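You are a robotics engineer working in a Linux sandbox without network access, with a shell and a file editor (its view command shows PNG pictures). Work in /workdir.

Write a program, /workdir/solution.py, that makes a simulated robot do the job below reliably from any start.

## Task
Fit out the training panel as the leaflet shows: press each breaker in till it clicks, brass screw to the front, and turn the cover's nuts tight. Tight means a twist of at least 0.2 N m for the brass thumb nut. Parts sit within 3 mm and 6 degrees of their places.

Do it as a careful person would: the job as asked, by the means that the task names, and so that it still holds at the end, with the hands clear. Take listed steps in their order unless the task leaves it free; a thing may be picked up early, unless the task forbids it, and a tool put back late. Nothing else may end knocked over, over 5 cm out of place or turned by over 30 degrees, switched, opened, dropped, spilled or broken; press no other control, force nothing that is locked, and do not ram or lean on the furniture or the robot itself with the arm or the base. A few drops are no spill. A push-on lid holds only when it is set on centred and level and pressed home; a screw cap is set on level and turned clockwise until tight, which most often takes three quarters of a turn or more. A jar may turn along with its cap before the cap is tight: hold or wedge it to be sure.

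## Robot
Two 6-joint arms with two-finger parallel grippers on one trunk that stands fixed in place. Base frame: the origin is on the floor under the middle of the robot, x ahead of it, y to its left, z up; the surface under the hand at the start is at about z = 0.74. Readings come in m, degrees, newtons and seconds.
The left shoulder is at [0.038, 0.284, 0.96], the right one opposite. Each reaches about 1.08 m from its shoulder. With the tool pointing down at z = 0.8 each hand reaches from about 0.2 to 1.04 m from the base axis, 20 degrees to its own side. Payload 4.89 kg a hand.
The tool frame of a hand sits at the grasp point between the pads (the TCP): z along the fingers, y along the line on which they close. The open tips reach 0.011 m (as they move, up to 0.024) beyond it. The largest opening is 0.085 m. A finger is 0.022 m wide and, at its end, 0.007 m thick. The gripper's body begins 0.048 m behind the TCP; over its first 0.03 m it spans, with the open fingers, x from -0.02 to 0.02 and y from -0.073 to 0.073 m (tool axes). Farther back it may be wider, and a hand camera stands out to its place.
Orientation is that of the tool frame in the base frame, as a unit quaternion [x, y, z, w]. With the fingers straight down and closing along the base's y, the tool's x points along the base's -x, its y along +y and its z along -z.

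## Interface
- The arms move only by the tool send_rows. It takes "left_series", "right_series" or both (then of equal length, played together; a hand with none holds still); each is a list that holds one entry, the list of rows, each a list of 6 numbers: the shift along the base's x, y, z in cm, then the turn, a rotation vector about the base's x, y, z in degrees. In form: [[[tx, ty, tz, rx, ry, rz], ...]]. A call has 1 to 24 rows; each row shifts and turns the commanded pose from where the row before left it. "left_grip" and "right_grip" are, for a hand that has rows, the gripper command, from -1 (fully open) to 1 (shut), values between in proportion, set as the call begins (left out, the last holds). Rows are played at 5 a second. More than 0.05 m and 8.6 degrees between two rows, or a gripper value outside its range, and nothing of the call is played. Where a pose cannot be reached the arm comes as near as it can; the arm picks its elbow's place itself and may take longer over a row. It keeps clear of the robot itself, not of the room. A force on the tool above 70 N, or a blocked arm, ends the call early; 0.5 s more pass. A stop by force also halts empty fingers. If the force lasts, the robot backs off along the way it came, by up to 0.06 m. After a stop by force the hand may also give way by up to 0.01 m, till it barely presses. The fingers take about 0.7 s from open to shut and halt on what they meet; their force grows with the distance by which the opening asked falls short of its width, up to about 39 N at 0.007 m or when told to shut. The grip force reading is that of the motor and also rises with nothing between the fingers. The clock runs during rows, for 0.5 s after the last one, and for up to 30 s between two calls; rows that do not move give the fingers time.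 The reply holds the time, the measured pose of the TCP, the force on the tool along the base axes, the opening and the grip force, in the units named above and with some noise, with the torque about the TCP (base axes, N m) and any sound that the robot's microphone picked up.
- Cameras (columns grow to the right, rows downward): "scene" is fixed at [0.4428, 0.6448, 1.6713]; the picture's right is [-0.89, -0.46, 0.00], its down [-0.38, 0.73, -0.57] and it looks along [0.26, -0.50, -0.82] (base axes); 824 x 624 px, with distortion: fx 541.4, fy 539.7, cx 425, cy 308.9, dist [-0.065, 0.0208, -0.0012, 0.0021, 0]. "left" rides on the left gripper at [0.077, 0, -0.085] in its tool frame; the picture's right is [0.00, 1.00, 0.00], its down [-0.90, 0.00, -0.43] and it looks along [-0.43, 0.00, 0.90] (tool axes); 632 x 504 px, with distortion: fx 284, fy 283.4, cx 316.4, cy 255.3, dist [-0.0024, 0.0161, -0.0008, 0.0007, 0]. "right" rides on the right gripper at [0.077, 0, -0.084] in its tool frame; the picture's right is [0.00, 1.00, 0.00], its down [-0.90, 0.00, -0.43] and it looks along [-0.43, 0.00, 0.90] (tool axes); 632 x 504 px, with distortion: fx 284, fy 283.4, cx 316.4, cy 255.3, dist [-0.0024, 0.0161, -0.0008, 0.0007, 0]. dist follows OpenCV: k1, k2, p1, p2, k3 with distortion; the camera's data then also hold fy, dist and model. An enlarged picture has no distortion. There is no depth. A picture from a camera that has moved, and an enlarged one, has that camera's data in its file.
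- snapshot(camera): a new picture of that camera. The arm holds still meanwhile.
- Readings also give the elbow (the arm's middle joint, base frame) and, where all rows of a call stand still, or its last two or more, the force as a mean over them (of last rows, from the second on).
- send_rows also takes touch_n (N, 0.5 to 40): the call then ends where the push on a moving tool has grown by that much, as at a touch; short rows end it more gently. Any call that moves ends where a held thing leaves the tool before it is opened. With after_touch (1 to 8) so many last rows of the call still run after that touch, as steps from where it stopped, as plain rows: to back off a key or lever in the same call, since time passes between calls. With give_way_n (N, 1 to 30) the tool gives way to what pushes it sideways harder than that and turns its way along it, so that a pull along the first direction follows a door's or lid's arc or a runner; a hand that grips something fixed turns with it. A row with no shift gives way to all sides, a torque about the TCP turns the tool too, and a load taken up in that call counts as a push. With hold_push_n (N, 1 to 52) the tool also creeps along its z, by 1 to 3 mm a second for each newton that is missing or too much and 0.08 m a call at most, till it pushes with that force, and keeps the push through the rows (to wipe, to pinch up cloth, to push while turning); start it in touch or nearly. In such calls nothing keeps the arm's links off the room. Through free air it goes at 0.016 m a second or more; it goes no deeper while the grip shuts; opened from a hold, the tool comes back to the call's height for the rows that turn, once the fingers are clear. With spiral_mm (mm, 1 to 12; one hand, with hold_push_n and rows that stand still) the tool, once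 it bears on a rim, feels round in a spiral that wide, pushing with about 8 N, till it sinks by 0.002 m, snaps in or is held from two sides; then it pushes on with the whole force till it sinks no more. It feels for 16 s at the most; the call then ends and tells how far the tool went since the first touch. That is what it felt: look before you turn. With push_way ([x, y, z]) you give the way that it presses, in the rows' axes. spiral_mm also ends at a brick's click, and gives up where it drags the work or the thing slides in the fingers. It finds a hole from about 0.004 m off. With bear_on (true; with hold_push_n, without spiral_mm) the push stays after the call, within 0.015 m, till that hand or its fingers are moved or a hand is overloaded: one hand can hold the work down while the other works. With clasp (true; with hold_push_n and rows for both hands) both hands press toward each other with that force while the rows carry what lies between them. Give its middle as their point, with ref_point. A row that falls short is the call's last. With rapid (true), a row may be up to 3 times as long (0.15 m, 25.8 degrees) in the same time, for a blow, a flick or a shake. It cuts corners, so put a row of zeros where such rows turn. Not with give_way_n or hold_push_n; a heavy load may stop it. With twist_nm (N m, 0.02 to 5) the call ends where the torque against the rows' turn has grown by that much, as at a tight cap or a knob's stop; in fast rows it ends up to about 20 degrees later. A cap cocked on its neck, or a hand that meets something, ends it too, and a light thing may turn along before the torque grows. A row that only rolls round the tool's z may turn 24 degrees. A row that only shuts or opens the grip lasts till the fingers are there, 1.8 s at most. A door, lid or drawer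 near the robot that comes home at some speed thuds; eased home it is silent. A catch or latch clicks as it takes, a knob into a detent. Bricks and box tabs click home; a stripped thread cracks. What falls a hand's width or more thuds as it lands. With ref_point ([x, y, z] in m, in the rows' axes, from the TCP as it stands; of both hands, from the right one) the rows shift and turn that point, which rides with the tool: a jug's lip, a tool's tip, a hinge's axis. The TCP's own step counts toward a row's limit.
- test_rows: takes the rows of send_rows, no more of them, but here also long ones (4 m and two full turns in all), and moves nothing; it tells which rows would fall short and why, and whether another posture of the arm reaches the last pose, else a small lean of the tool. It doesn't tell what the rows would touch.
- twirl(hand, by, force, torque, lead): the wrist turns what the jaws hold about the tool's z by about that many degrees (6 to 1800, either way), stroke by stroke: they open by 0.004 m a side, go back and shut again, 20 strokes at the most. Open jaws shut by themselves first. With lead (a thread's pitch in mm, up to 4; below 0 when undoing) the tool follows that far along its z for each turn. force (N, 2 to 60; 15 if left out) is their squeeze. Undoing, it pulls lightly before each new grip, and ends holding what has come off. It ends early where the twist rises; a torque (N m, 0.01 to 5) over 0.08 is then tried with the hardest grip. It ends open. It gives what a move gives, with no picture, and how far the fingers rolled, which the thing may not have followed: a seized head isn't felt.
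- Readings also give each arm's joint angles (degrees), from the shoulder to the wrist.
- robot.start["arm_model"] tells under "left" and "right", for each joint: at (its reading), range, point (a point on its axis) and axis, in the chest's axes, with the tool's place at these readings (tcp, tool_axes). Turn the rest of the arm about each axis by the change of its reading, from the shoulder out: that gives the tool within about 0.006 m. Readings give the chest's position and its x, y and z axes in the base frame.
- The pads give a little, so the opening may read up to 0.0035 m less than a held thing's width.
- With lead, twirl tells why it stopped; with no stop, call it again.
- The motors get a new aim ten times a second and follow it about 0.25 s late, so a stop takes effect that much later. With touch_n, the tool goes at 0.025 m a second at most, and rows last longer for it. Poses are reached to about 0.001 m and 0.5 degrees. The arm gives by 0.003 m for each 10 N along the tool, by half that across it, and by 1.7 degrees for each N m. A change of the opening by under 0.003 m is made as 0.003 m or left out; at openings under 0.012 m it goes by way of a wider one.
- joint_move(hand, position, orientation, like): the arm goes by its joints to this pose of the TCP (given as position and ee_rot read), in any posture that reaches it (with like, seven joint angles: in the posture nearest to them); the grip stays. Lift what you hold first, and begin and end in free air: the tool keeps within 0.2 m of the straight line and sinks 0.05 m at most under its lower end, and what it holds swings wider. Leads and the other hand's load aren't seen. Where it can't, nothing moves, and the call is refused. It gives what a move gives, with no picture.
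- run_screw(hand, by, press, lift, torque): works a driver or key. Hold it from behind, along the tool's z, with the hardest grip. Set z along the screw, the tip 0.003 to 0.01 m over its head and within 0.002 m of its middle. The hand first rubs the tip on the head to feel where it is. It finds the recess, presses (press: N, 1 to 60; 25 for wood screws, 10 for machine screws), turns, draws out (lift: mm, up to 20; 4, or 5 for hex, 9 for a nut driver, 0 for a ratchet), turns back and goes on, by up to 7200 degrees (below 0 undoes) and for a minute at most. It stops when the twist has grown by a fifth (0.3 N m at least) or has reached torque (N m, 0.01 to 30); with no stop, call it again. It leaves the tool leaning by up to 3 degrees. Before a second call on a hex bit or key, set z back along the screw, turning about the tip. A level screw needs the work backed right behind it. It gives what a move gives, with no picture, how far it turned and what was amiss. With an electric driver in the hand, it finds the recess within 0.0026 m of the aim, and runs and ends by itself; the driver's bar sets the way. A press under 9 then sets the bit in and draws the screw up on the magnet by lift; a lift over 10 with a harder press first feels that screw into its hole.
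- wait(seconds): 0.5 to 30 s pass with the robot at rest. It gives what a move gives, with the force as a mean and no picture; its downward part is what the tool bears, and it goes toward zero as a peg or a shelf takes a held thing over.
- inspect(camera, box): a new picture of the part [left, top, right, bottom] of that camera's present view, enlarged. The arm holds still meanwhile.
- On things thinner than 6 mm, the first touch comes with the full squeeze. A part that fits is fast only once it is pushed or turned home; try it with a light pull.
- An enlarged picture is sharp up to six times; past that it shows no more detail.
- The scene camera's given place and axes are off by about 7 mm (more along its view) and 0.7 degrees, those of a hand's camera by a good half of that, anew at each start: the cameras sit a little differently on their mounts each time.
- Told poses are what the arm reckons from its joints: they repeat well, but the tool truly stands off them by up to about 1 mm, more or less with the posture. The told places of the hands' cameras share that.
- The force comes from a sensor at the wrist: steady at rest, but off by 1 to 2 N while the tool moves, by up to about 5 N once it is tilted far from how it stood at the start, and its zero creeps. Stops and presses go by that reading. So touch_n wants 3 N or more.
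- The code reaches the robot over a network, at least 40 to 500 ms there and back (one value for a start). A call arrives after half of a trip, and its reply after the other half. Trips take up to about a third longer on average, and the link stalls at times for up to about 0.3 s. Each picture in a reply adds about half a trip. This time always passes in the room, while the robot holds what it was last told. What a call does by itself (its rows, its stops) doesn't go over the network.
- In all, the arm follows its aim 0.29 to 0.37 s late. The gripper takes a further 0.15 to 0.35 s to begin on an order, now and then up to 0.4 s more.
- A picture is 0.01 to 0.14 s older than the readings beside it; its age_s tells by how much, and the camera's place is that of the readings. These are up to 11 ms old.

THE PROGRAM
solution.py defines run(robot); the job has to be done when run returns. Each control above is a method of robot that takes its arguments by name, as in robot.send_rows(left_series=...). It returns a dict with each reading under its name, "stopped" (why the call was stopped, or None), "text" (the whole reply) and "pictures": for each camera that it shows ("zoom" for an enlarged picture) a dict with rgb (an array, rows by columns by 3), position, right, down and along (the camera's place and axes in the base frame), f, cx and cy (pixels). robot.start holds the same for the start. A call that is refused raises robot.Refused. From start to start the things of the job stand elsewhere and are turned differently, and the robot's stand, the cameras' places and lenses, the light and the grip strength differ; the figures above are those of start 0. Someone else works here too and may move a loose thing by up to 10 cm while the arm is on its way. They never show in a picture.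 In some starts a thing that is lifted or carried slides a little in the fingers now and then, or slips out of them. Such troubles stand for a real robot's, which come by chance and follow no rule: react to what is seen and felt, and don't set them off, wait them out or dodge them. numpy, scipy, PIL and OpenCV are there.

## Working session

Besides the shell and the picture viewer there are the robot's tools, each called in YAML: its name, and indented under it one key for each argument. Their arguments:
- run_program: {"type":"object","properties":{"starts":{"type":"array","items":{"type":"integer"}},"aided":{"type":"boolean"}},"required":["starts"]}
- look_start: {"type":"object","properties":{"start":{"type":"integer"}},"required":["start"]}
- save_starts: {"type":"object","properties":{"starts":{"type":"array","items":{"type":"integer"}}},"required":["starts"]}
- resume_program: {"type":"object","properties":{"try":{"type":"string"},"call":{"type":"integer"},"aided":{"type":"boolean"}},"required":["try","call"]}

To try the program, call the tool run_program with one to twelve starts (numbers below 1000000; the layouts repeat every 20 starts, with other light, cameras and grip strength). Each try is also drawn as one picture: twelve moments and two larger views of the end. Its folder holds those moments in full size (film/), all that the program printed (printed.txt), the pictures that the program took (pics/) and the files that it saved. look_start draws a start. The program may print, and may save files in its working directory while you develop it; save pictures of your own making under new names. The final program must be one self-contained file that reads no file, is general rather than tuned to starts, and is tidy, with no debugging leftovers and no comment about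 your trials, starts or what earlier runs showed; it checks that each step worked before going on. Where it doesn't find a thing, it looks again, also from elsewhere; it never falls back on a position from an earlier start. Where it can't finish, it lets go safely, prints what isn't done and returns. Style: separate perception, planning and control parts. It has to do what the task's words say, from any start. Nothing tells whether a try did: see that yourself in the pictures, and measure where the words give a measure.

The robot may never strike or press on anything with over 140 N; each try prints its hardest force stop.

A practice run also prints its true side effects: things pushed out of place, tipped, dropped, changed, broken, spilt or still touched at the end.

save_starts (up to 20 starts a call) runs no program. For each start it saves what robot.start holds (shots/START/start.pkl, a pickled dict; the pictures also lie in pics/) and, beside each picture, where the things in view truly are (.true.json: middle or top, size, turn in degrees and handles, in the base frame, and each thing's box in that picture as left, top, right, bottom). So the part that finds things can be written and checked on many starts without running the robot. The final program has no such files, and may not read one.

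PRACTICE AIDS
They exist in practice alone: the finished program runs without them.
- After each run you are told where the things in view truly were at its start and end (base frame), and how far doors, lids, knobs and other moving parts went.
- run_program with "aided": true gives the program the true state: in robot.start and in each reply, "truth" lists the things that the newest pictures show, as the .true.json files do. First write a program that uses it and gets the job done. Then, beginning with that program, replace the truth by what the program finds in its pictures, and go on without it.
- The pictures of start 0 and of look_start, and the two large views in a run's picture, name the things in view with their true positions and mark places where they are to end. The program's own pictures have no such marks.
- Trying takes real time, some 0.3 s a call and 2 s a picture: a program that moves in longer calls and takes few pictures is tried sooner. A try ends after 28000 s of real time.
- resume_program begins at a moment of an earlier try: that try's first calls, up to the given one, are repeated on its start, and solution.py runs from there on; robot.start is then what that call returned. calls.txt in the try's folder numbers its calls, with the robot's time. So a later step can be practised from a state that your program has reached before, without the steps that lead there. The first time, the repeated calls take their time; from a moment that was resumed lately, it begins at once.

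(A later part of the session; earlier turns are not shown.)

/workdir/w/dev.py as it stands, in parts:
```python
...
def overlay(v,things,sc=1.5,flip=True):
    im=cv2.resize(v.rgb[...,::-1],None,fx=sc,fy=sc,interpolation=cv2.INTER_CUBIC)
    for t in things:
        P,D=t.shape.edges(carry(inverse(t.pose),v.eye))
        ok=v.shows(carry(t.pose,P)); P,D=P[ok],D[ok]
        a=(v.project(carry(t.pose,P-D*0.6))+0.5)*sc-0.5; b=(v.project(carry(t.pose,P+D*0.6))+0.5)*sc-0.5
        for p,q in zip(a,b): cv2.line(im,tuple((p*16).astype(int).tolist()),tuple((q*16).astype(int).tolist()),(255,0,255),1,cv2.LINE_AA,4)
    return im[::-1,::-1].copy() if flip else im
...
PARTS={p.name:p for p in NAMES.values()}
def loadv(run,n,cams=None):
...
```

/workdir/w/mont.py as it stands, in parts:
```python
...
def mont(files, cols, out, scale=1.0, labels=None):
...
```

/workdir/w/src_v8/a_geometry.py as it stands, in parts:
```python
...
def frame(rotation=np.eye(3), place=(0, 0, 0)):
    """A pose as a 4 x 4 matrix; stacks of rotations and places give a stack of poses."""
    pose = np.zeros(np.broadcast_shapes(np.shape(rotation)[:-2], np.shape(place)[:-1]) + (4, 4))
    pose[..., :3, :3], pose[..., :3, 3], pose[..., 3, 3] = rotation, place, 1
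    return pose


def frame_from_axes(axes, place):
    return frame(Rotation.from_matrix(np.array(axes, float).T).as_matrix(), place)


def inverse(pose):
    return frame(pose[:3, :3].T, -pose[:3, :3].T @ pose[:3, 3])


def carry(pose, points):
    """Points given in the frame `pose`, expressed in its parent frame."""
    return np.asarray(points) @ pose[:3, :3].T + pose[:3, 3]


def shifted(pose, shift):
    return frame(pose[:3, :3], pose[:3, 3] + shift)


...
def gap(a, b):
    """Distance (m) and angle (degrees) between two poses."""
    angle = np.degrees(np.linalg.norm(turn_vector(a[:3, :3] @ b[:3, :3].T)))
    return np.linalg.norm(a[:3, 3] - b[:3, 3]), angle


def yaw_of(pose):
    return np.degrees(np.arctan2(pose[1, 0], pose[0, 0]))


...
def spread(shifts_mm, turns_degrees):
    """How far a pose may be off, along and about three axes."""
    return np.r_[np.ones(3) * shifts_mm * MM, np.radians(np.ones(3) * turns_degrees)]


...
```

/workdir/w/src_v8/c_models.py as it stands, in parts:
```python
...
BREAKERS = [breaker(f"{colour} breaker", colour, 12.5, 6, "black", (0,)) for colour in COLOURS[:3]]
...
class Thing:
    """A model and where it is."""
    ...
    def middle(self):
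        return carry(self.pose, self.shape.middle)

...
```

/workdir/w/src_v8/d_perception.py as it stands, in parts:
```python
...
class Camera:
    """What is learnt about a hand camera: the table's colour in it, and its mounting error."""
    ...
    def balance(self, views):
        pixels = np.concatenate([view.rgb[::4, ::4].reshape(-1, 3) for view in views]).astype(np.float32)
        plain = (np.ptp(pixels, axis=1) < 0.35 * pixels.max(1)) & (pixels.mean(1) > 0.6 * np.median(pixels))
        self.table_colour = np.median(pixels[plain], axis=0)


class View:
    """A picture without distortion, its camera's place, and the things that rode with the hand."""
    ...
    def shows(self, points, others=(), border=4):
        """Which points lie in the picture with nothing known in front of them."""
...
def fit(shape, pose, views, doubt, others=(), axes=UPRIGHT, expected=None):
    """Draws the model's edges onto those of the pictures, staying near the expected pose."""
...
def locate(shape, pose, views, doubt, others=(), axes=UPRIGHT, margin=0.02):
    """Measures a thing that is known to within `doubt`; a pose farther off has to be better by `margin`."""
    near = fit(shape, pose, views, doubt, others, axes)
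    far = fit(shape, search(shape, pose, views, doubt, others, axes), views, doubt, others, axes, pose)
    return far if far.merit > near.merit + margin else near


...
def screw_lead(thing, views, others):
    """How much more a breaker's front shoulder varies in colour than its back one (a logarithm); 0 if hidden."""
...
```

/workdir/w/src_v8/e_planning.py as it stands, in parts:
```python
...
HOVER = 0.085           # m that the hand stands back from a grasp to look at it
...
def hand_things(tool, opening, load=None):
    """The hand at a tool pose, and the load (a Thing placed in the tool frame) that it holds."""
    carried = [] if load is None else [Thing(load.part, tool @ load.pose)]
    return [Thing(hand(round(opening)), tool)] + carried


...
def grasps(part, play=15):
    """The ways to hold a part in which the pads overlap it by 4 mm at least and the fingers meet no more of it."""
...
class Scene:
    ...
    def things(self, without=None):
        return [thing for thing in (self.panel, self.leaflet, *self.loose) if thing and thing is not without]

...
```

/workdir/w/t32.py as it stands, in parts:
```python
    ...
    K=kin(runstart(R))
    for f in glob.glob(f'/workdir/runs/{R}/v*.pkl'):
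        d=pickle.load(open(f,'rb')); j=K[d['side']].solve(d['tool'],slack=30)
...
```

```bash
cd /workdir; ls runs/023_start74/pics | head -8; grep -c inspect runs/023_start74/calls.txt; awk '/inspect/{n++; printf "%d:%s@%s  ", n, $1, $2}' runs/023_start74/calls.txt | fold -w 200; echo; cat runs/023_start74/pics/$(ls runs/023_start74/pics | grep json | sed -n 10p); cat w/mont.py; cat w/mkresume.py w/resume.py
```

```text
000_left.json
000_left.png
000_right.json
000_right.png
000_scene.json
000_scene.png
004_zoom.json
004_zoom.png
233
1:3@5.5  2:5@8.6  3:7@11.7  4:9@14.9  5:12@21.2  6:14@24.2  7:16@27.3  8:18@30.4  9:20@49.3  10:22@56.1  11:24@60.0  12:26@63.3  13:28@68.3  14:30@73.2  15:32@76.4  16:35@85.3  17:37@89.2  18:39@92.6 
 19:41@97.7  20:43@102.6  21:45@105.8  22:48@126.1  23:50@159.9  24:57@176.2  25:60@185.0  26:65@196.3  27:67@201.1  28:74@217.7  29:77@225.2  30:83@237.6  31:86@248.9  32:94@267.5  33:102@290.2  34:1
09@306.6  35:112@315.6  36:119@333.2  37:122@342.4  38:130@361.1  39:133@368.5  40:139@384.0  41:141@389.0  42:149@407.7  43:152@415.2  44:159@431.0  45:161@435.5  46:169@453.7  47:172@461.0  48:179@4
76.6  49:181@481.4  50:189@499.6  51:192@506.7  52:198@520.9  53:200@524.8  54:207@540.7  55:210@548.4  56:216@562.0  57:218@566.3  58:226@583.9  59:229@591.6  60:235@605.4  61:237@609.8  62:244@625.8
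  63:246@628.8  64:248@631.9  65:250@634.9  66:253@641.3  67:255@644.4  68:257@647.4  69:259@650.6  70:262@660.0  71:264@664.0  72:266@668.1  73:268@672.1  74:270@704.6  75:277@720.2  76:280@726.5  77
:286@742.0  78:288@749.7  79:296@767.8  80:303@785.4  81:311@802.2  82:313@805.3  83:315@808.4  84:317@811.4  85:320@817.7  86:322@820.8  87:324@823.8  88:326@826.9  89:329@836.6  90:331@840.8  91:333
@845.0  92:335@849.2  93:337@884.2  94:344@901.8  95:351@919.7  96:354@929.2  97:357@938.7  98:360@948.2  99:363@957.7  100:366@967.0  101:369@976.4  102:372@985.9  103:375@995.4  104:378@1004.8  105:
381@1014.2  106:384@1023.5  107:387@1031.8  108:389@1034.8  109:391@1038.0  110:393@1041.0  111:396@1047.1  112:398@1050.1  113:400@1053.2  114:402@1056.2  115:405@1080.2  116:408@1089.7  117:411@1099
.2  118:414@1108.6  119:417@1118.0  120:420@1127.4  121:423@1136.8  122:426@1146.3  123:429@1155.7  124:432@1165.2  125:435@1174.6  126:438@1184.1  127:441@1193.5  128:443@1197.8  129:445@1200.9  130:
447@1204.0  131:449@1207.1  132:452@1213.5  133:454@1216.7  134:456@1220.4  135:459@1239.6  136:462@1249.1  137:465@1258.5  138:468@1268.0  139:471@1277.6  140:474@1287.1  141:477@1296.6  142:480@1306
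.0  143:483@1315.4  144:486@1324.9  145:489@1334.4  146:492@1343.8  147:495@1353.1  148:497@1357.3  149:499@1360.4  150:501@1364.2  151:504@1370.6  152:506@1373.7  153:508@1376.8  154:510@1379.9  155:
513@1402.1  156:516@1411.4  157:519@1420.8  158:522@1430.2  159:525@1439.5  160:528@1449.8  161:531@1459.3  162:534@1468.8  163:537@1478.3  164:540@1487.6  165:543@1497.0  166:546@1506.4  167:549@1515
.9  168:551@1519.6  169:553@1522.7  170:555@1525.7  171:557@1528.7  172:560@1535.0  173:562@1539.0  174:564@1542.1  175:566@1545.2  176:569@1566.3  177:572@1575.6  178:575@1585.0  179:578@1594.5  180:
581@1603.8  181:584@1613.2  182:587@1622.5  183:590@1631.9  184:593@1641.2  185:596@1650.8  186:599@1660.2  187:602@1669.5  188:605@1679.0  189:607@1682.7  190:609@1685.8  191:611@1689.0  192:613@1692
.1  193:616@1698.2  194:618@1701.3  195:620@1704.4  196:622@1707.5  197:625@1728.1  198:628@1737.4  199:631@1746.7  200:634@1756.3  201:637@1765.7  202:640@1775.0  203:643@1784.3  204:646@1793.7  205:
649@1803.0  206:652@1812.5  207:655@1821.8  208:658@1831.2  209:661@1840.5  210:663@1844.7  211:665@1847.7  212:667@1850.8  213:669@1853.9  214:672@1860.3  215:674@1863.5  216:676@1867.1  217:679@1885
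.7  218:682@1895.2  219:690@1913.5  220:693@1921.3  221:701@1943.2  222:703@1948.3  223:710@1965.9  224:713@1973.9  225:718@1985.0  226:720@1991.8  227:728@2009.7  228:731@2015.8  229:739@2194.8  230:
741@2199.4  231:748@2215.3  232:751@2221.9  233:759@2401.5  
{"position": [0.7029, 0.1089, 1.174], "right": [-0.001, 1.0, 0.0017], "down": [0.9031, 0.0002, 0.4293], "along": [0.4293, 0.0021, -0.9031], "f": 478.4, "cx": 317.0, "cy": 427.5, "age_s": 0.032}import cv2, numpy as np, sys
def mont(files, cols, out, scale=1.0, labels=None):
    ims=[cv2.imread(f) if isinstance(f,str) else f for f in files]
    h=max(i.shape[0] for i in ims); w=max(i.shape[1] for i in ims)
    rows=(len(ims)+cols-1)//cols
    M=np.zeros((rows*h,cols*w,3),np.uint8)
    for k,i in enumerate(ims):
        i=i.copy()
        if labels: cv2.putText(i,str(labels[k]),(5,25),cv2.FONT_HERSHEY_SIMPLEX,0.8,(0,255,255),2)
        M[(k//cols)*h:(k//cols)*h+i.shape[0],(k%cols)*w:(k%cols)*w+i.shape[1]]=i
    if scale!=1: M=cv2.resize(M,None,fx=scale,fy=scale,interpolation=cv2.INTER_AREA if scale<1 else cv2.INTER_CUBIC)
    cv2.imwrite(out,M)
# usage: mkresume.py 017_49 call strayname -> w/resume.py : scene state as it was at that call
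from dev import *
import base64
R=sys.argv[1].replace('_','_start'); call=int(sys.argv[2]); views=[]
for l in open(f'/workdir/runs/{R}/log.txt'):
    if ' view ' in l and int(l.split()[0])<=call: views.append(int(l.split()[-1]))
ds=[pickle.load(open(f'/workdir/runs/{R}/v{n}.pkl','rb')) for n in views]; d=ds[-1]
after=pickle.load(open(f'/workdir/runs/{R}/v{views[-1]+1}.pkl','rb'))
cams={s:[(x['mount'],x['colour']) for x in ds+[pickle.load(open(f'/workdir/runs/{R}/v{views[-1]+k}.pkl','rb')) for k in range(1,9)] if x['side']==s][-1] for s in ('left','right')}
st=pickle.load(open(f'/workdir/shots/{runstart(R)%20}/start.pkl','rb'))
state=dict(cams=cams,things=after['things'][:2],filled=after['filled'],arm_model=st['arm_model'],stray=(sys.argv[3],np.array(sys.argv[4].split(','),float)) if len(sys.argv)>3 else None)
open('resume.py','w').write(f'''

import base64 as _b64, pickle as _pkl
def run(robot):
    S = _pkl.loads(_b64.b64decode({base64.b64encode(pickle.dumps(state))!r}))
    print('arm_model' in robot.start)
    if 'arm_model' not in robot.start: robot.start['arm_model'] = S['arm_model']
    job = Job(robot); sc = job.scene; R, B, Y = BREAKERS
    job.steps = job_steps([R, B, Y, B, R, R, Y, B])
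    for side, (m, c) in S['cams'].items(): job.worker.arms[side].camera.mount, job.worker.arms[side].camera.table_colour = m, c
    sc.panel = Thing(PANEL, S['things'][0][1]); sc.leaflet = Thing(LEAFLET, S['things'][1][1])
    for name, place in S['filled']: sc.fill([q for q in sum(job.steps, []) if np.allclose(q.place, place)][0])
    if S['stray']:
        part = [p for p in PARTS if p.name == S['stray'][0]][0]; sc.strays.append(Thing(part, frame(place=S['stray'][1])))
    job.run()
''')


import base64 as _b64, pickle as _pkl
def run(robot):
    S = _pkl.loads(_b64.b64decode(b'gASVxwwAAAAAAAB9lCiMBGNhbXOUfZQojARsZWZ0lIwWbnVtcHkuX2NvcmUubXVsdGlhcnJheZSMDF9yZWNvbnN0cnVjdJSTlIwFbnVtcHmUjAduZGFycmF5lJOUSwCFlEMBYpSHlFKUKEsBSwRLBIaUaAeMBWR0eXBllJOUjAJmOJSJiIeUUpQoSwOMATyUTk5OSv////9K/////0sAdJRiiUOAb0I8QdT/7z8HbQGUlvV3vzD3yUUhcGa/6vyu8TnfZD/xYWANlvR3P8ou9v/b/+8/36M8mLdhN78H4HE/a65RPyD3JXNodGY/xRCdH9ZUNj/fZvj/9//vP3hdB53fRGQ/AAAAAAAAAAAAAAAAAAAAAAAAAAAAAAAAAAAAAAAA8D+UdJRiaAZoCUsAhZRoC4eUUpQoSwFLA4WUaBCMAmY0lImIh5RSlChLA2gUTk5OSv////9K/////0sAdJRiiUMMAAAkQwAAIkMAABtDlHSUYoaUjAVyaWdodJRoBmgJSwCFlGgLh5RSlChLAUsESwSGlGgQjAJmOJSJiIeUUpQoSwNoFE5OTkr/////Sv////9LAHSUYolDgBCZ/Db8/+8/Hfc4FBJsSz9RVOLZW/JbP0jeJn+KrnG/j3VwSq7GS7+vTG0T1f/vP06QRvy2+Xk/h1OjuLfBRz9d8lLx89tbv2IQxwk4+3m/VQ5Gx9L/7z+H+ZKE1iFTPwAAAAAAAAAAAAAAAAAAAAAAAAAAAAAAAAAAAAAAAPA/lHSUYmgGaAlLAIWUaAuHlFKUKEsBSwOFlGgQjAJmNJSJiIeUUpQoSwNoFE5OTkr/////Sv////9LAHSUYolDDAAADEMAAApDAAAFQ5R0lGKGlHWMBnRoaW5nc5RdlCiMBXBhbmVslGgGaAlLAIWUaAuHlFKUKEsBSwRLBIaUaBCMAmY4lImIh5RSlChLA2gUTk5OSv////9K/////0sAdJRiiUOAJCf/8HI17j86YyY7rBzVP2rRqODUrje/VNs14ByG5T/oImeprBzVvwTRfO1yNe4/WciGQF34Mb8FeNORJ520v+8lvZPqbTA/xBN5jtXGOD/wD8PI///vP8y6k0Hesuc/AAAAAAAAAAAAAAAAAAAAAAAAAAAAAAAAAAAAAAAA8D+UdJRihpSMB2xlYWZsZXSUaAZoCUsAhZRoC4eUUpQoSwFLBEsEhpRoQolDgBtrCD95Fly/J3z/5kNz4D98xC1AqHLrv7eZRrsRXOw/EHQRc/b/77+SyzuHEqxovxtKWHZKYSk/JPsPmKKAub8S+V1R1Vhkvy/XQ8Ggcus/BXgT0klz4D/tx3EcQwHoPwAAAAAAAAAAAAAAAAAAAAAAAAAAAAAAAAAAAAAAAPA/lHSUYoaUZYwGZmlsbGVklF2UKIwLbmV1dHJhbCBiYXKUaASMBnNjYWxhcpSTlGgQjAJmOJSJiIeUUpQoSwNoFE5OTkr/////Sv////9LAHSUYkMIy6FFtvP9tL+UhpRSlGhTaFZDCFg5tMh2vq8/lIaUUpRoU2hWQwj8qfHSTWKAP5SGlFKUh5SGlIwKZ3JvdW5kIGJhcpRoU2hWQwjLoUW28/20P5SGlFKUaFNoVkMIWDm0yHa+r7+UhpRSlGhTaFZDCPyp8dJNYoA/lIaUUpSHlIaUjAxtYWluIGJyZWFrZXKUaFNoVkMIVOOlm8QgwL+UhpRSlGhTaFZDCAAAAAAAAAAAlIaUUpRoU2hWQwjb+X5qvHSDP5SGlFKUh5SGlIwLcmVkIGJyZWFrZXKUaFNoVkMIGy/dJAaBtb+UhpRSl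GhTaFZDCAAAAAAAAAAAlIaUUpRoU2hWQwjb+X5qvHSDP5SGlFKUh5SGlIwMYmx1ZSBicmVha2VylGhTaFZDCHnpJjEIrKy/lIaUUpRoU2hWQwgAAAAAAAAAAJSGlFKUaFNoVkMI2/l+arx0gz+UhpRSlIeUhpRljAlhcm1fbW9kZWyUfZQojARsZWZ0lH2UKIwCYXSUXZQoR0A1XCj1wo9cR0AtOFHrhR64RwAAAAAAAAAAR0BXAAAAAAAAR0BarhR64UeuR0BWf1wo9cKPR0A1UeuFHrhSZYwFcmFuZ2WUXZQoXZQoR8BlQAAAAAAAR0BlQAAAAAAAZV2UKEfAV8AAAAAAAEdAXAAAAAAAAGVdlChHAAAAAAAAAABHAAAAAAAAAABlXZQoR0AAAAAAAAAAR0BkgAAAAAAAZV2UKEfAUIAAAAAAAEdAcRAAAAAAAGVdlChHwGVAAAAAAABHQGVAAAAAAABlXZQoR8Bl4AAAAAAAR0Bl4AAAAAAAZWWMBXBvaW50lF2UKF2UKEc/rrhR64UeuEc/2uFHrhR64UcAAAAAAAAAAGVdlChHP4Pdl/YrauhHP9Kn752yLQ5HAAAAAAAAAABlXZQoRz+D3Zf2K2roRz/Sp++dsi0ORwAAAAAAAAAAZV2UKEc/xCJoCdSVGEc/1/YraufVZ0c/2lK9PDYRNGVdlChHP+A6Kcd5prVHP85prULDye9HP9MmF8G9pRJlXZQoRz/dfb9If8uSRz++inHeaa1DRz/TJhfBvaUSZV2UKEc/4bwBo24uskc/tTJhfBvaUUc/yYXwb2lEZ2VljARheGlzlF2UKF2UKEcAAAAAAAAAAEcAAAAAAAAAAEe/8AAAAAAAAGVdlChHP9dQsPJ7sv9HP+3NNahYeT5HAAAAAAAAAABlXZQoRwAAAAAAAAAARwAAAAAAAAAARwAAAAAAAAAAZV2UKEc/11Cw8nuy/0c/7c01qFh5PkcAAAAAAAAAAGVdlChHv9dQsPJ7sv9Hv+3NNahYeT5HAAAAAAAAAABlXZQoRz/tzTWoWHk+R7/XULDye7L/Rz9gYk3S8an8ZV2UKEe/XX2/SH/Lkkc/Sjbi6xxDLUc/8AAAAAAAAGVljAZzbGlkZXOUXZQoiYmJiYmJiWWMA3RjcJRdlChHP+G9pRGc4HZHP7Ur08NhE0BHP61jiGWUr09ljAl0b29sX2F4ZXOUXZQoXZQoR7/wAAAAAAAARz9KNuLrHEMtR79dfb9If8uSZV2UKEc/Sjbi6xxDLUc/8AAAAAAAAEe/Sjbi6xxDLWVdlChHP119v0h/y5JHv0o24uscQy1Hv/AAAAAAAABlZXWMBXJpZ2h0lH2UKGiXXZQoR8A3Sj1wo9cKR8AzjMzMzMzNRwAAAAAAAAAAR0BeY9cKPXCkR0BZgKPXCj1xR0BWfhR64UeuR8A3Sj1wo9cKZWiZXZQoXZQoR8BlQAAAAAAAR0BlQAAAAAAAZV2UKEfAV8AAAAAAAEdAXAAAAAAAAGVdlChHAAAAAAAAAABHAAAAAAAAAABlXZQoR0AAAAAAAAAAR0BkgAAAAAAAZV2UKEfAUIAAAAAAAEdAcRAAAAAAAGVdlChHwGVAAAAAAABHQGVAAAAAAABlXZQoR8Bl4AAAAAAAR0Bl4AAAAAAAZWVool2UKF2UKEc/rrhR64UeuEe/2uFHrhR64UcAAAAAAAAAAGVdlChHP71WbPQfIS1Hv9LDye7L+xZHAAAAAAAAAABlXZQoRz+9Vmz0HyEtR7/Sw8nuy/sWRwAAAAAAAAAAZV2UKEe/sWHk92X9i0e/1t4A0bcXWUc/2aHKwIMSb2VdlChHP9Ix+KCQLeBHv+BI6Kcd5ptHP9RqfvnbItFlXZQoRz/VaHKwIMScR7/ZG3F1jiGWRz/Uan752yLRZV2UKEc/20ojOcDr7ke/26Kcd5prUUc/zAgxJul41WVlaKtdlChdlChHAAAAAAAAAABHAAAAAAAAAABHP/AAAAAAAABlXZQoRz/ZTJhfBvaURz/tZFocrAgxRwAAAAAAAAAAZV2UKEcAAAAAAAAAAEcAAAAAAAAAAEcAAAAAAAAAAGVdlChHP9lMmF8G9pRHP+1kWhysCDFHAAAAAAAAAABlXZQoR7/ZTJhfBvaUR7/tZFocrAgxRwAAAAAAAAAAZV2UKEe/7WRaHKwIMUc/2UyYXwb2lEe/Gjbi6xxDLWVdlChHPzOpKjBVMmFHPzo24uscQy1Hv/AAAAAAAABlZWi0XZQoiYmJiYmJiWVotl2UKEc/20ojOcDr7ke/26D5CWu5jEc/s6+36Q/5cmVouF2UKF2UKEe/8AAAAAAAAEe/Gjbi6xxDLUe/M6kqMFUyYWVdlChHvxo24uscQy1HP/AAAAAAAABHPzo24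uscQy1lXZQoRz8zqSowVTJhRz86NuLrHEMtR7/wAAAAAAAAZWV1dYwFc3RyYXmUjA55ZWxsb3cgYnJlYWtlcpRoBmgJSwCFlGgLh5RSlChLAUsDhZRoVolDGPYoXI/C9eQ/KVyPwvUovL8zMzMzMzPrP5R0lGKGlHUu'))
    print('arm_model' in robot.start)
    if 'arm_model' not in robot.start: robot.start['arm_model'] = S['arm_model']
    job = Job(robot); sc = job.scene; R, B, Y = BREAKERS
    job.steps = job_steps([R, B, Y, B, R, R, Y, B])
    for side, (m, c) in S['cams'].items(): job.worker.arms[side].camera.mount, job.worker.arms[side].camera.table_colour = m, c
    sc.panel = Thing(PANEL, S['things'][0][1]); sc.leaflet = Thing(LEAFLET, S['things'][1][1])
    for name, place in S['filled']: sc.fill([q for q in sum(job.steps, []) if np.allclose(q.place, place)][0])
    if S['stray']:
        part = [p for p in PARTS if p.name == S['stray'][0]][0]; sc.strays.append(Thing(part, frame(place=S['stray'][1])))
    job.run()
```

View /workdir/runs/023_start74/film.png

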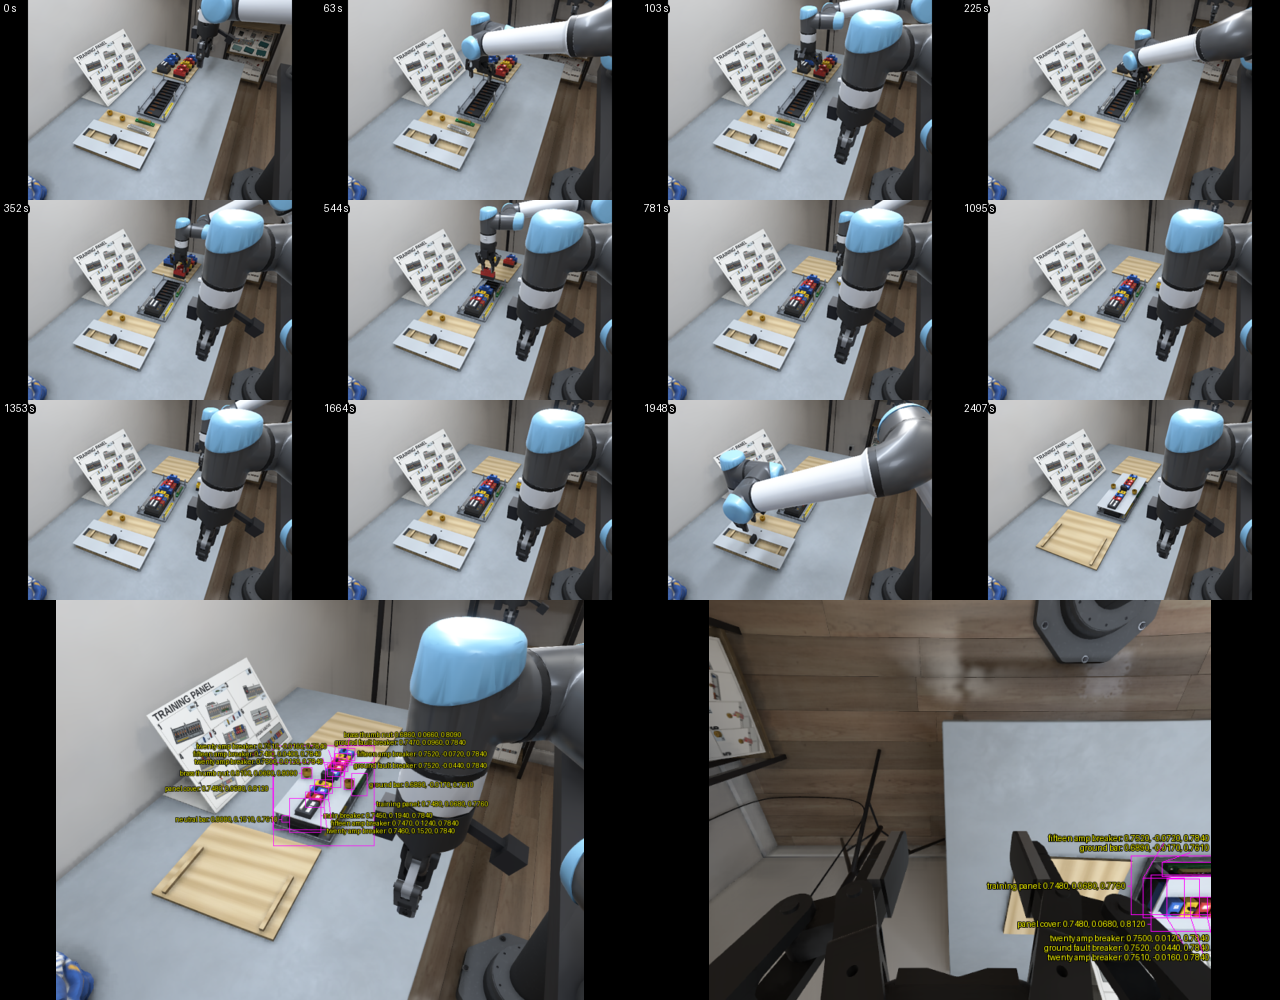

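```bash
cd /workdir/w; cat > pics.py <<'E'
# usage: pics.py run cols scale n n n -> o.png ; n = ordinal of the inspect call
import sys,glob,cv2
from mont import mont
R=sys.argv[1].replace('_','_start'); F=sorted(glob.glob(f'/workdir/runs/{R}/pics/*_zoom.png'))
ns=[int(a) for a in sys.argv[4:]]
mont([cv2.imread(F[n-1])[::-1,::-1].copy() for n in ns],int(sys.argv[2]),'o.png',float(sys.argv[3]),ns)
E
python3 pics.py 023_74 4 0.6 79 80 89 90 91 92 93 94 95 96 97 98; sed -n 296,356p ../runs/023_start74/calls.txt | tr '\n' ';'
```

```text
296 767.8 s inspect;297 769.7 s send_rows;298 773.9 s send_rows;299 776.6 s send_rows;300 778.2 s send_rows;301 781.1 s send_rows;302 785.0 s send_rows;303 785.4 s inspect;304 787.4 s send_rows;305 790.6 s send_rows;306 792.0 s send_rows;307 794.2 s send_rows;308 796.7 s send_rows;309 798.7 s send_rows;310 801.9 s send_rows;311 802.2 s inspect;312 805.0 s send_rows;313 805.3 s inspect;314 808.0 s send_rows;315 808.4 s inspect;316 811.1 s send_rows;317 811.4 s inspect;318 815.2 s send_rows;319 817.4 s send_rows;320 817.7 s inspect;321 820.5 s send_rows;322 820.8 s inspect;323 823.5 s send_rows;324 823.8 s inspect;325 826.6 s send_rows;326 826.9 s inspect;327 832.9 s send_rows;328 836.3 s send_rows;329 836.6 s inspect;330 840.4 s send_rows;331 840.8 s inspect;332 844.7 s send_rows;333 845.0 s inspect;334 848.8 s send_rows;335 849.2 s inspect;336 883.9 s send_rows;337 884.2 s inspect;338 886.2 s send_rows;339 889.6 s send_rows;340 891.8 s send_rows;341 894.3 s send_rows;342 896.9 s send_rows;343 901.5 s send_rows;344 901.8 s inspect;345 905.4 s send_rows;346 909.6 s send_rows;347 912.2 s send_rows;348 913.8 s send_rows;349 916.8 s send_rows;350 919.4 s send_rows;351 919.7 s inspect;352 923.9 s send_rows;353 928.8 s send_rows;354 929.2 s inspect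;355 934.8 s send_rows;356 938.4 s send_rows;
```

View /workdir/w/o.png

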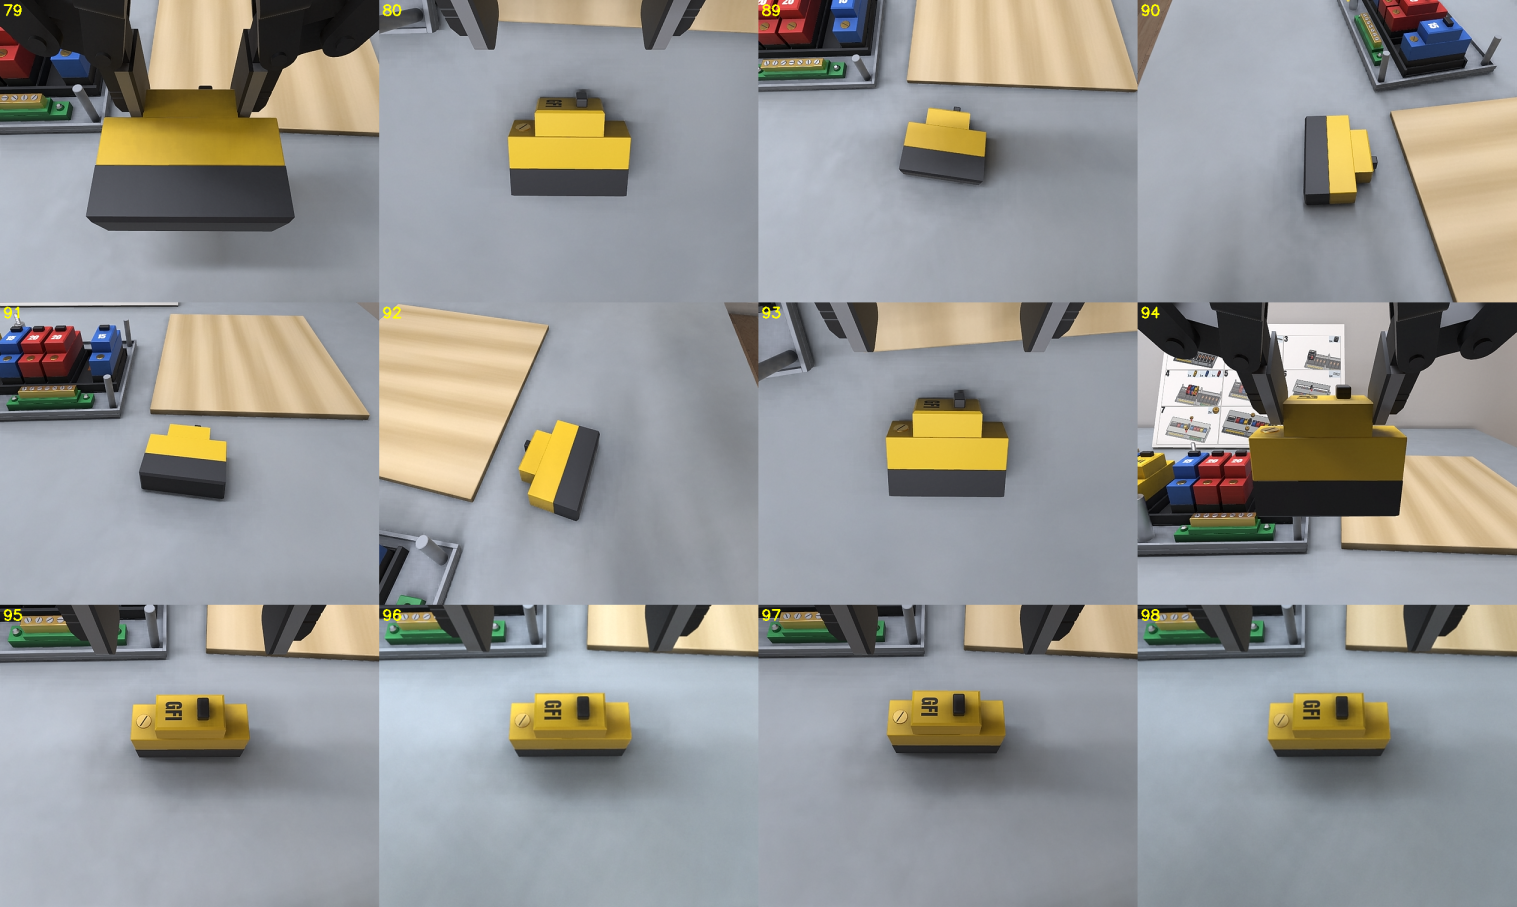

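```bash
cd /workdir/w; cat >> dev.py <<'E'
def plain_view(R,n,camera,opening=57):
    """n-th inspect picture of a run without debug logs"""
    f=sorted(glob.glob(f'/workdir/runs/{R}/pics/*_zoom.png'))[n-1]; p=json.load(open(f.replace('.png','.json'))); p['rgb']=cv2.imread(f)[...,::-1].copy()
    c=frame_from_axes([p[a] for a in ('right','down','along')],p['position'])
    tool=c@inverse(frame_from_axes([(0,1,0),(-0.9031,0,-0.4293),(-0.4293,0,0.9031)],(0.077,0,-0.085)))
    v=View(p,camera,tool,hand_things(tool,opening)); v.tool=tool; return v
E
cat > t50.py <<'E'
from dev import *
R='023_start74'; cam=Camera(); cam.balance([plain_view(R,n,cam,85) for n in (1,2,3,4)])
Y=BREAKERS[2]; ims=[]
for n in (95,96,97,98,218):
    v=plain_view(R,n,cam)
    g=[g for g in grasps(Y) if g.fitting]
    for gr in g:
        pose=shifted(v.tool,HOVER*v.tool[:3,2])@inverse(gr.hold); doubt=spread(4,3)
        found=locate(Y.shape,pose,[v],doubt,[]); twin=fit(Y.shape,found.pose@Y.twin,[v],doubt,[])
        print(n,round(yaw_of(pose)),'found %.3f %.3f twin %.3f %.3f lead %.2f'%(found.merit,found.support,twin.merit,twin.support,screw_lead(Thing(Y,found.pose),[v],[])),gap(found.pose,pose),gap(twin.pose@Y.twin,found.pose))
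        if n==95: ims+= [overlay(v,[Thing(Y,found.pose)],3)[400:900,500:1400],overlay(v,[Thing(Y,twin.pose)],3)[400:900,500:1400]]
mont(ims,2,'o.png',0.8)
E
python3 t50.py
```

```text
95 0 found 0.847 0.858 twin 0.842 0.900 lead 0.19 (np.float64(0.004021149271176852), np.float64(0.25865186516627064)) (np.float64(5.55934065142199e-05), np.float64(0.12355790730369234))
95 -180 found 0.837 0.894 twin 0.851 0.862 lead -0.20 (np.float64(0.004027979921536704), np.float64(0.25855651480461483)) (np.float64(0.00011034935424829413), np.float64(0.13503865249451308))
96 1 found 0.825 0.835 twin 0.843 0.904 lead -0.04 (np.float64(0.007777947168225455), np.float64(1.0092834514113034)) (np.float64(0.00013727182287774075), np.float64(0.06321725092491928))
96 -179 found 0.843 0.903 twin 0.826 0.836 lead 0.04 (np.float64(0.007759120405797771), np.float64(1.0316713851894586)) (np.float64(0.0002509802021459237), np.float64(0.1309754441845299))
97 1 found 0.833 0.853 twin 0.793 0.922 lead 0.15 (np.float64(0.0009770293008492042), np.float64(0.6188859308006648)) (np.float64(0.0001654236240920663), np.float64(0.09471811282225048))
97 -179 found 0.792 0.921 twin 0.829 0.849 lead -0.15 (np.float64(0.0010825367056415535), np.float64(0.5390733717973588)) (np.float64(0.00017343326267046222), np.float64(0.1333007208524109))
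98 1 found 0.845 0.848 twin 0.804 0.899 lead -0.01 (np.float64(0.0077329052922024445), np.float64(1.063076668587837)) (np.float64(0.0002684903841195984), np.float64(0.027775003697116694))
98 -179 found 0.802 0.898 twin 0.843 0.847 lead 0.02 (np.float64(0.007769765367656101), np.float64(1.0356887952145715)) (np.float64(0.0002554558445174292), np.float64(0.10152575214764083))
218 1 found 0.810 0.811 twin 0.761 0.856 lead 0.02 (np.float64(0.006924780317288658), np.float64(1.1395135779179855)) (np.float64(0.00022790906764870434), np.float64(0.06288986141545531))
218 -179 found 0.764 0.858 twin 0.815 0.816 lead -0.01 (np.float64(0.006944558125922822), np.float64(1.084435092481705)) (np.float64(0.00014795438534013616), np.float64(0.05968929977843869))
```

View /workdir/w/o.png

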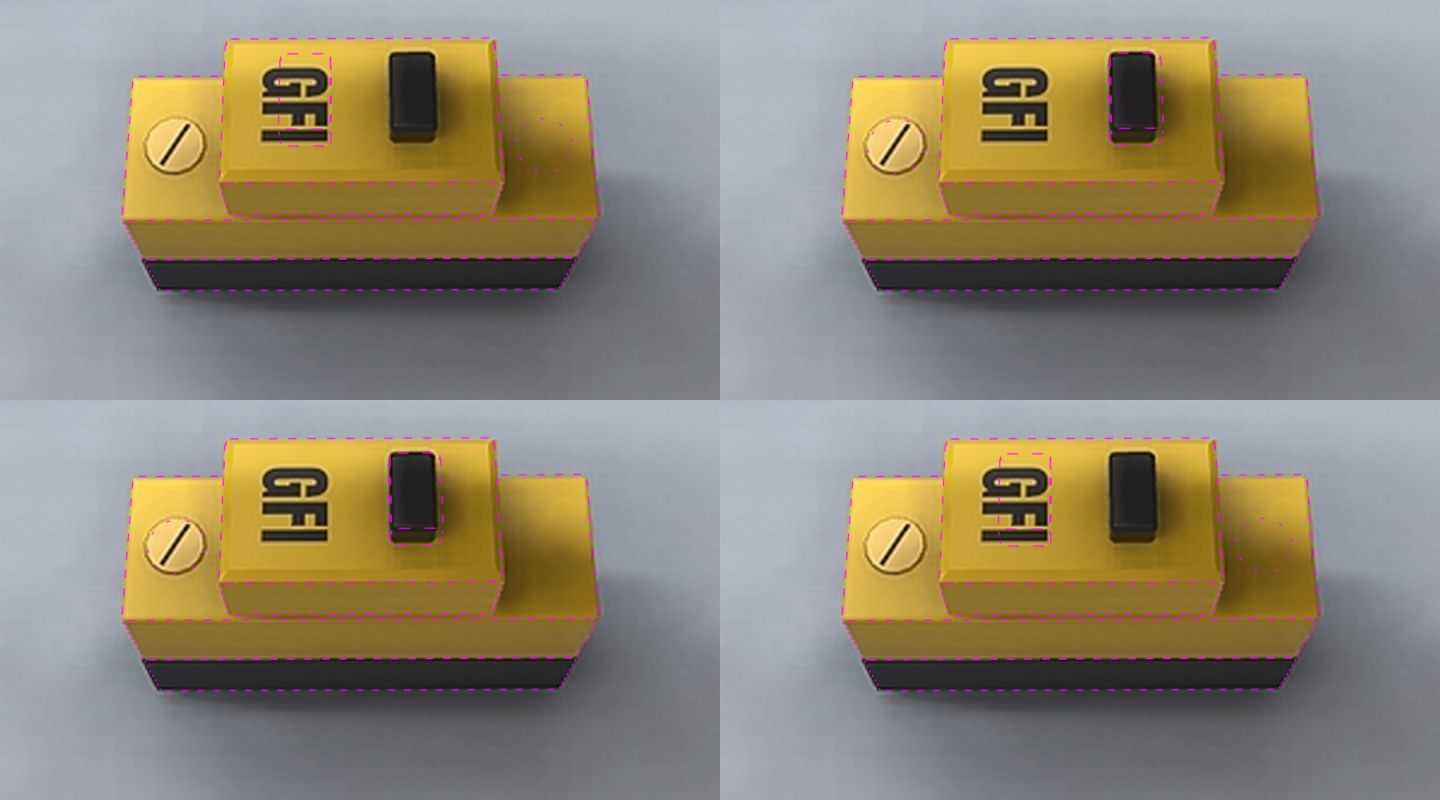

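```bash
cd /workdir/w
for r in ../runs/0{09,10,11,12,13,14,15,16,17,18,19,20,21}_*; do [ -f $r/log.txt ] && echo -n "$(basename $r):$(ls $r | grep -c pkl):$(tail -1 $r/printed.txt | cut -c1-12)  "; done; echo; grep -n "MOVE" -A22 ../runs/020_start55/log.txt | sed -n 120,175p | cut -c1-170; cat par.sh
```

```text
009_start4:125:Not done: ne  010_start11:94:Not done: co  010_start2:94:Not done: co  010_start7:87:The panel is  010_start8:87:Not done: co  011_start20:8:  011_start21:91:The panel is  011_start23:9:  011_start24:21:  011_start25:8:  011_start26:84:The panel is  011_start29:8:  011_start30:82:The panel is  011_start33:6:  011_start34:22:  011_start35:82:The panel is  011_start36:8:  012_start20:52:Not done: ma  012_start23:338:Not done: th  012_start24:275:Not done: ne  012_start25:203:The panel is  012_start29:138:The panel is  012_start34:165:The panel is  013_start40:88:The panel is  013_start42:80:The panel is  013_start43:101:Not done: bl  013_start44:103:The panel is  013_start47:99:Not done: ye  013_start48:78:The panel is  013_start51:80:The panel is  013_start52:100:Not done: bl  014_start43:102:The panel is  014_start47:97:The panel is  014_start52:126:The panel is  014_start53:153:The panel is  014_start56:96:Not done: ma  014_start57:109:The panel is  014_start58:89:The panel is  014_start59:80:The panel is  017_start41:151:The panel is  017_start45:223:The panel is  017_start46:249:The panel is  017_start49:232:Not done: co  017_start54:235:Not done: ne  017_start56:192:The panel is  018_start49:24:The panel is  019_start54:158:The panel is  020_start42:150:The panel is  020_start43:188:The panel is  020_start48:188:The panel is  020_start50:55:IndexError:   020_start51:140:The panel is  020_start55:180:The panel is  020_start57:147:Not done: ye  020_start59:54:IndexError: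   021_start57:56:The panel is  
--
253: 182  492.3 MOVE ('right', 'red breaker', array([ 572.5, -243.2,  784.3]), 'tilt', 0, 'grip', 42, 'lean', 0, 'seat', array([-84. ,   0. ,   9.5]))
254- 183  498.6     r send_ 21 {'right_grip': -0.34} at [-190.2  185.2  163.8] F [0.2 0.4 0. ] w 57.6   
255- 184  498.6   view 60
256- 184  498.6   locate red breaker merit 0.84 share 1.00 moved [-0.   0.7 -1.9] [ 0.3 -0.3 -0.1]
257- 184  498.6   locate red breaker merit 0.80 share 1.00 moved [ 0.   0.2 -2.4] [ 0.  -0.4 -0.1]
258- 184  498.6   locate yellow breaker merit 0.82 share 0.83 moved [ 0.  -0.1 -1.6] [ 0.  -0.5 -0. ]
259- 185  501.2     r send_ 3 {} at [-188.4  184.9  147.8] F [-0.4  0.1 -0.5] w 57.6   
260- 186  504.4     r send_ 12 {'touch_n': 7} at [-188.6  184.8   97.2] F [-0.2  0.6 -0.4] w 57.6   
261- 187  506.2     r send_ 5 {'touch_n': 7} at [-188.1  184.1   78. ] F [-0.4  0.8 -0.2] w 57.6   
262- 188  508.4     r send_ 1 {'right_grip': 1.0} at [-188.2  184.1   78.1] F [-0.7  0.7  2.7] w 42.1   
263- 189  510.8     r send_ 8 {} at [-187.9  184.4  170.2] F [ 0.3  0.3 -1.6] w 42.1   
264- 190  516.2     r send_ 23 {} at [-84.1  -0.3 173.8] F [ 0.  -0.1 -1.1] w 42.1   
265- 191  516.2   view 61
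266- 191  516.2   held red breaker support 0.91 share 0.83 moved [-0.2  0.1  0.1] [ 0.2 -1.1  0.4]
267- 191  516.2   locate panel merit 0.77 share 0.41 moved [ 0.2 -0.1 -0. ] [-0.  0. -0.]
268- 192  518.8     r send_ 2 {} at [-84.7   0.4 173.7] F [-0.6 -0.1 -1.4] w 42.1   
269- 193  522.8     r send_ 16 {'touch_n': 7} at [-84.8   0.1 103.2] F [-0.1  0.1 -1.2] w 42.1   
270- 194  522.8   view 62
271- 194  522.8   held red breaker support 0.91 share 0.84 moved [ 0.  -0.   0.1] [0.2 0.1 0.1]
272- 194  522.8   locate panel merit 0.81 share 0.37 moved [-0.1  0.   0.2] [-0.  0.  0.]
273- 195  524.6     r send_ 2 {} at [-84.3   0.9 102.7] F [ 0.   0.1 -1.1] w 42.1   
274- 196  527.3     r send_ 16 {'touch_n': 6} at [-84.7   0.8  88.2] F [-0.6 -0.8  0. ] w 42.1  stopped in row 10 (right hand): the force on the tool changed by as much a
275- 197  529.8     r send_ 9 {'touch_n': 10} at [-84.6  -0.   80.7] F [ 0.4 -0.3  0.6] w 42.1  stopped in row 9 (right hand): the force on the tool changed by as much as
--
283: 201  536.7 MOVE ('right', 'blue breaker', array([ 593.7, -450.7,  778.2]), 'tilt', 0, 'grip', 42, 'lean', 0, 'seat', array([-56. ,   0. ,   9.5]))
284- 202  541.0     r send_ 12 {'right_grip': -0.34} at [-367.   292.5  158. ] F [-0.2  0.3  0. ] w 57.2   
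285- 203  541.0   view 64
286- 203  541.0   locate blue breaker merit 0.85 share 0.99 moved [-1.   0.8  4.2] [-0.4 -0.7  0.1]
287- 203  541.0   locate red breaker merit 0.84 share 1.00 moved [-0.1  0.8 -0.7] [ 0.4  0.  -0.2]
288- 203  541.0   locate yellow breaker merit 0.79 share 0.77 moved [ 0.2  1.1 -0. ] [-0.1 -0.4 -0. ]
289- 204  543.4     r send_ 3 {} at [-365.8  293.6  147.7] F [ 0.  -0.3 -0.2] w 57.2   
290- 205  546.6     r send_ 12 {'touch_n': 7} at [-365.2  293.9   96.9] F [-0.3  0.7  0.1] w 57.2   
291- 206  547.8     r send_ 2 {} at [-366.1  293.1   97.2] F [-0.3 -0.1 -0.3] w 57.2   
292- 207  549.6     r send_ 5 {'touch_n': 7} at [-365.8  294.2   77.4] F [-0.4  0.   0.2] w 57.2   
293- 208  551.8     r send_ 1 {'right_grip': 1.0} at [-365.8  294.1   77.6] F [-0.3  0.2  0.2] w 42.1   
294- 209  554.2     r send_ 8 {} at [-365.7  294.2  169.3] F [-0.9  0.1 -1.7] w 42.1   
295- 210  559.9     r send_ 24 {} at [-131.3   72.   173.4] F [-0.1 -0.2 -1.4] w 42.1   
296- 211  562.3     r send_ 8 {} at [-56.    1.2 173.6] F [-0.4 -0.1 -1.5] w 42.1   
297- 212  562.3   view 65
298- 212  562.3   held blue breaker support 0.89 share 0.83 moved [ 0.3  0.1 -0.3] [-0.5 -0.5 -0.1]
299- 212  562.3   locate panel merit 0.65 share 0.55 moved [-0.2 -0.2 -0.1] [-0.  0. -0.]
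300- 213  565.1     r send_ 2 {} at [-55.5   0.3 174.1] F [ 0.   0.  -1.5] w 42.1   
301- 214  569.1     r send_ 16 {'touch_n': 7} at [-56.1   0.1 101.4] F [-0.5  0.4 -1.2] w 42.1   
302- 215  569.1   view 66
303- 215  569.1   held blue breaker support 0.91 share 0.57 moved [ 0.1 -0.1  0.2] [-0.   0.3 -0.3]
304- 215  569.1   locate panel merit 0.60 share 0.40 moved [ 0.3  0.  -0. ] [-0.  0.  0.]
305- 216  570.9     r send_ 2 {} at [-55.9   0.4 103.3] F [-0.2  0.5 -1.4] w 42.1   
--
314: 221  581.3 MOVE ('right', 'yellow breaker', array([ 582.6, -345.6,  782.4]), 'tilt', 0, 'grip', 42, 'lean', 0, 'seat', array([-28. ,   0. ,   9.5]))
315- 222  588.0     r send_ 24 {'right_grip': -0.34} at [-238.7  196.5  163.3] F [-0.7  0.1 -0.1] w 57.2   
316- 223  589.9     r send_ 6 {'right_grip': -0.34} at [-276.   237.3  162.9] F [-0.5  0.4  0.2] w 57.2   
317- 224  589.9   view 68
318- 224  589.9   locate yellow breaker merit 0.83 share 1.00 moved [-0.2 -1.  -0.4] [-0.5 -0.5  0.1]
319- 224  589.9   locate red breaker merit 0.84 share 0.75 moved [-0.3 -0.3 -0.3] [ 0.  -0.1  0. ]
320- 224  589.9   locate red breaker merit 0.84 share 1.00 moved [0.  0.1 0.2] [-0.2 -0.6  0.1]
#!/bin/bash
# usage: par.sh script starts...
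s=$1; shift
export OMP_NUM_THREADS=1 OPENBLAS_NUM_THREADS=1
printf "%s\n" "$@" | xargs -P2 -I{} sh -c "python3 $s {} > /tmp/out_{}.txt 2>&1"
for i in "$@"; do cat /tmp/out_$i.txt; done
```

```bash
cd /workdir/w; mkdir -p fb; cat > t51.py <<'E'
# front/back cases: run, view, kind, part, pose (as last believed)
from dev import *
R=sys.argv[1].replace('_','_start'); N=len(glob.glob(f'/workdir/runs/{R}/v*.pkl'))
D=[{k:x for k,x in pickle.load(open(f'/workdir/runs/{R}/v{n}.pkl','rb')).items() if k!='picture'} for n in range(N)]
first=next(n for n,d in enumerate(D) if len(d['things'])>4)
def last_belief(name,pose,n):
    m=carry(pose,PARTS[name].shape.middle)
    for d in D[n:]:
        near=[q for nm,q in d['things'] if nm==name and np.linalg.norm(carry(q,PARTS[name].shape.middle)-m)<0.012]
        if near: pose=near[0]
        if d['load'] and d['load'][0]==name and not near: break
    return pose
cases=[]
for n in range(N):
    k=max(n,first); v=loadv(R,n); ref=loadv(R,k)
    if n<first:
        if n>7: continue
        same=[d for d in D[first:] if d['side']==v.side]
        if not same: continue
        v.camera.mount,v.camera.table_colour=same[0]['mount'],same[0]['colour']
    todo=[]
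    if v.load and 'breaker' in v.load.part.name: todo.append(('hand',v.load))
    if n+1<N and len(D[n+1]['filled'])>len(D[n]['filled']) and 'breaker' in D[n+1]['filled'][-1][0]:
        nm,pl=D[n+1]['filled'][-1]; todo.append(('seat',Thing(PARTS[nm],v.things[0].pose@frame(place=pl))))
    if not v.load:
        for t in ref.things:
            if 'breaker' in t.part.name and v.shows(t.middle[None],border=30)[0]:
                t.pose=last_belief(t.part.name,t.pose,k); todo.append(('loose',t))
    for kind,t in todo:
        others=[o for o in ref.things if o is not t]
        f=fit(t.shape,t.pose,[v],spread(3,2),others)
        if f.merit>0.45 and f.share>0.4:
            cases.append(dict(R=R,n=n,kind=kind,name=t.part.name,pose=f.pose,merit=f.merit,mount=v.camera.mount,colour=v.camera.table_colour,others=[(o.part.name,o.pose) for o in others],filled=ref.d['filled']))
pickle.dump(cases,open(f'fb/{R}.pkl','wb')); print(R,len(cases))
E
time ./par.sh t51.py 010_7 011_21 011_26 011_30 011_35 012_25 012_29 012_34 013_40 013_42 013_44 013_48 013_51 014_43 014_47 014_52 014_53 014_57 014_58 014_59 017_41 017_45 017_46 017_56 020_42 020_43 020_48 020_51 020_55 2>&1 | tr '\n' ' '
```

```text
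010_start7 84 011_start21 96 011_start26 71 011_start30 69 011_start35 66 012_start25 170 012_start29 182 012_start34 159 013_start40 77 013_start42 65 013_start44 94 013_start48 68 013_start51 67 014_start43 108 014_start47 71 014_start52 122 014_start53 181 014_start57 97 014_start58 78 014_start59 62 017_start41 171 017_start45 261 017_start46 203 017_start56 145 020_start42 125 020_start43 133 020_start48 180 020_start51 105 020_start55 131 
real	3m56.793s
user	7m16.898s
sys	0m10.200s
```

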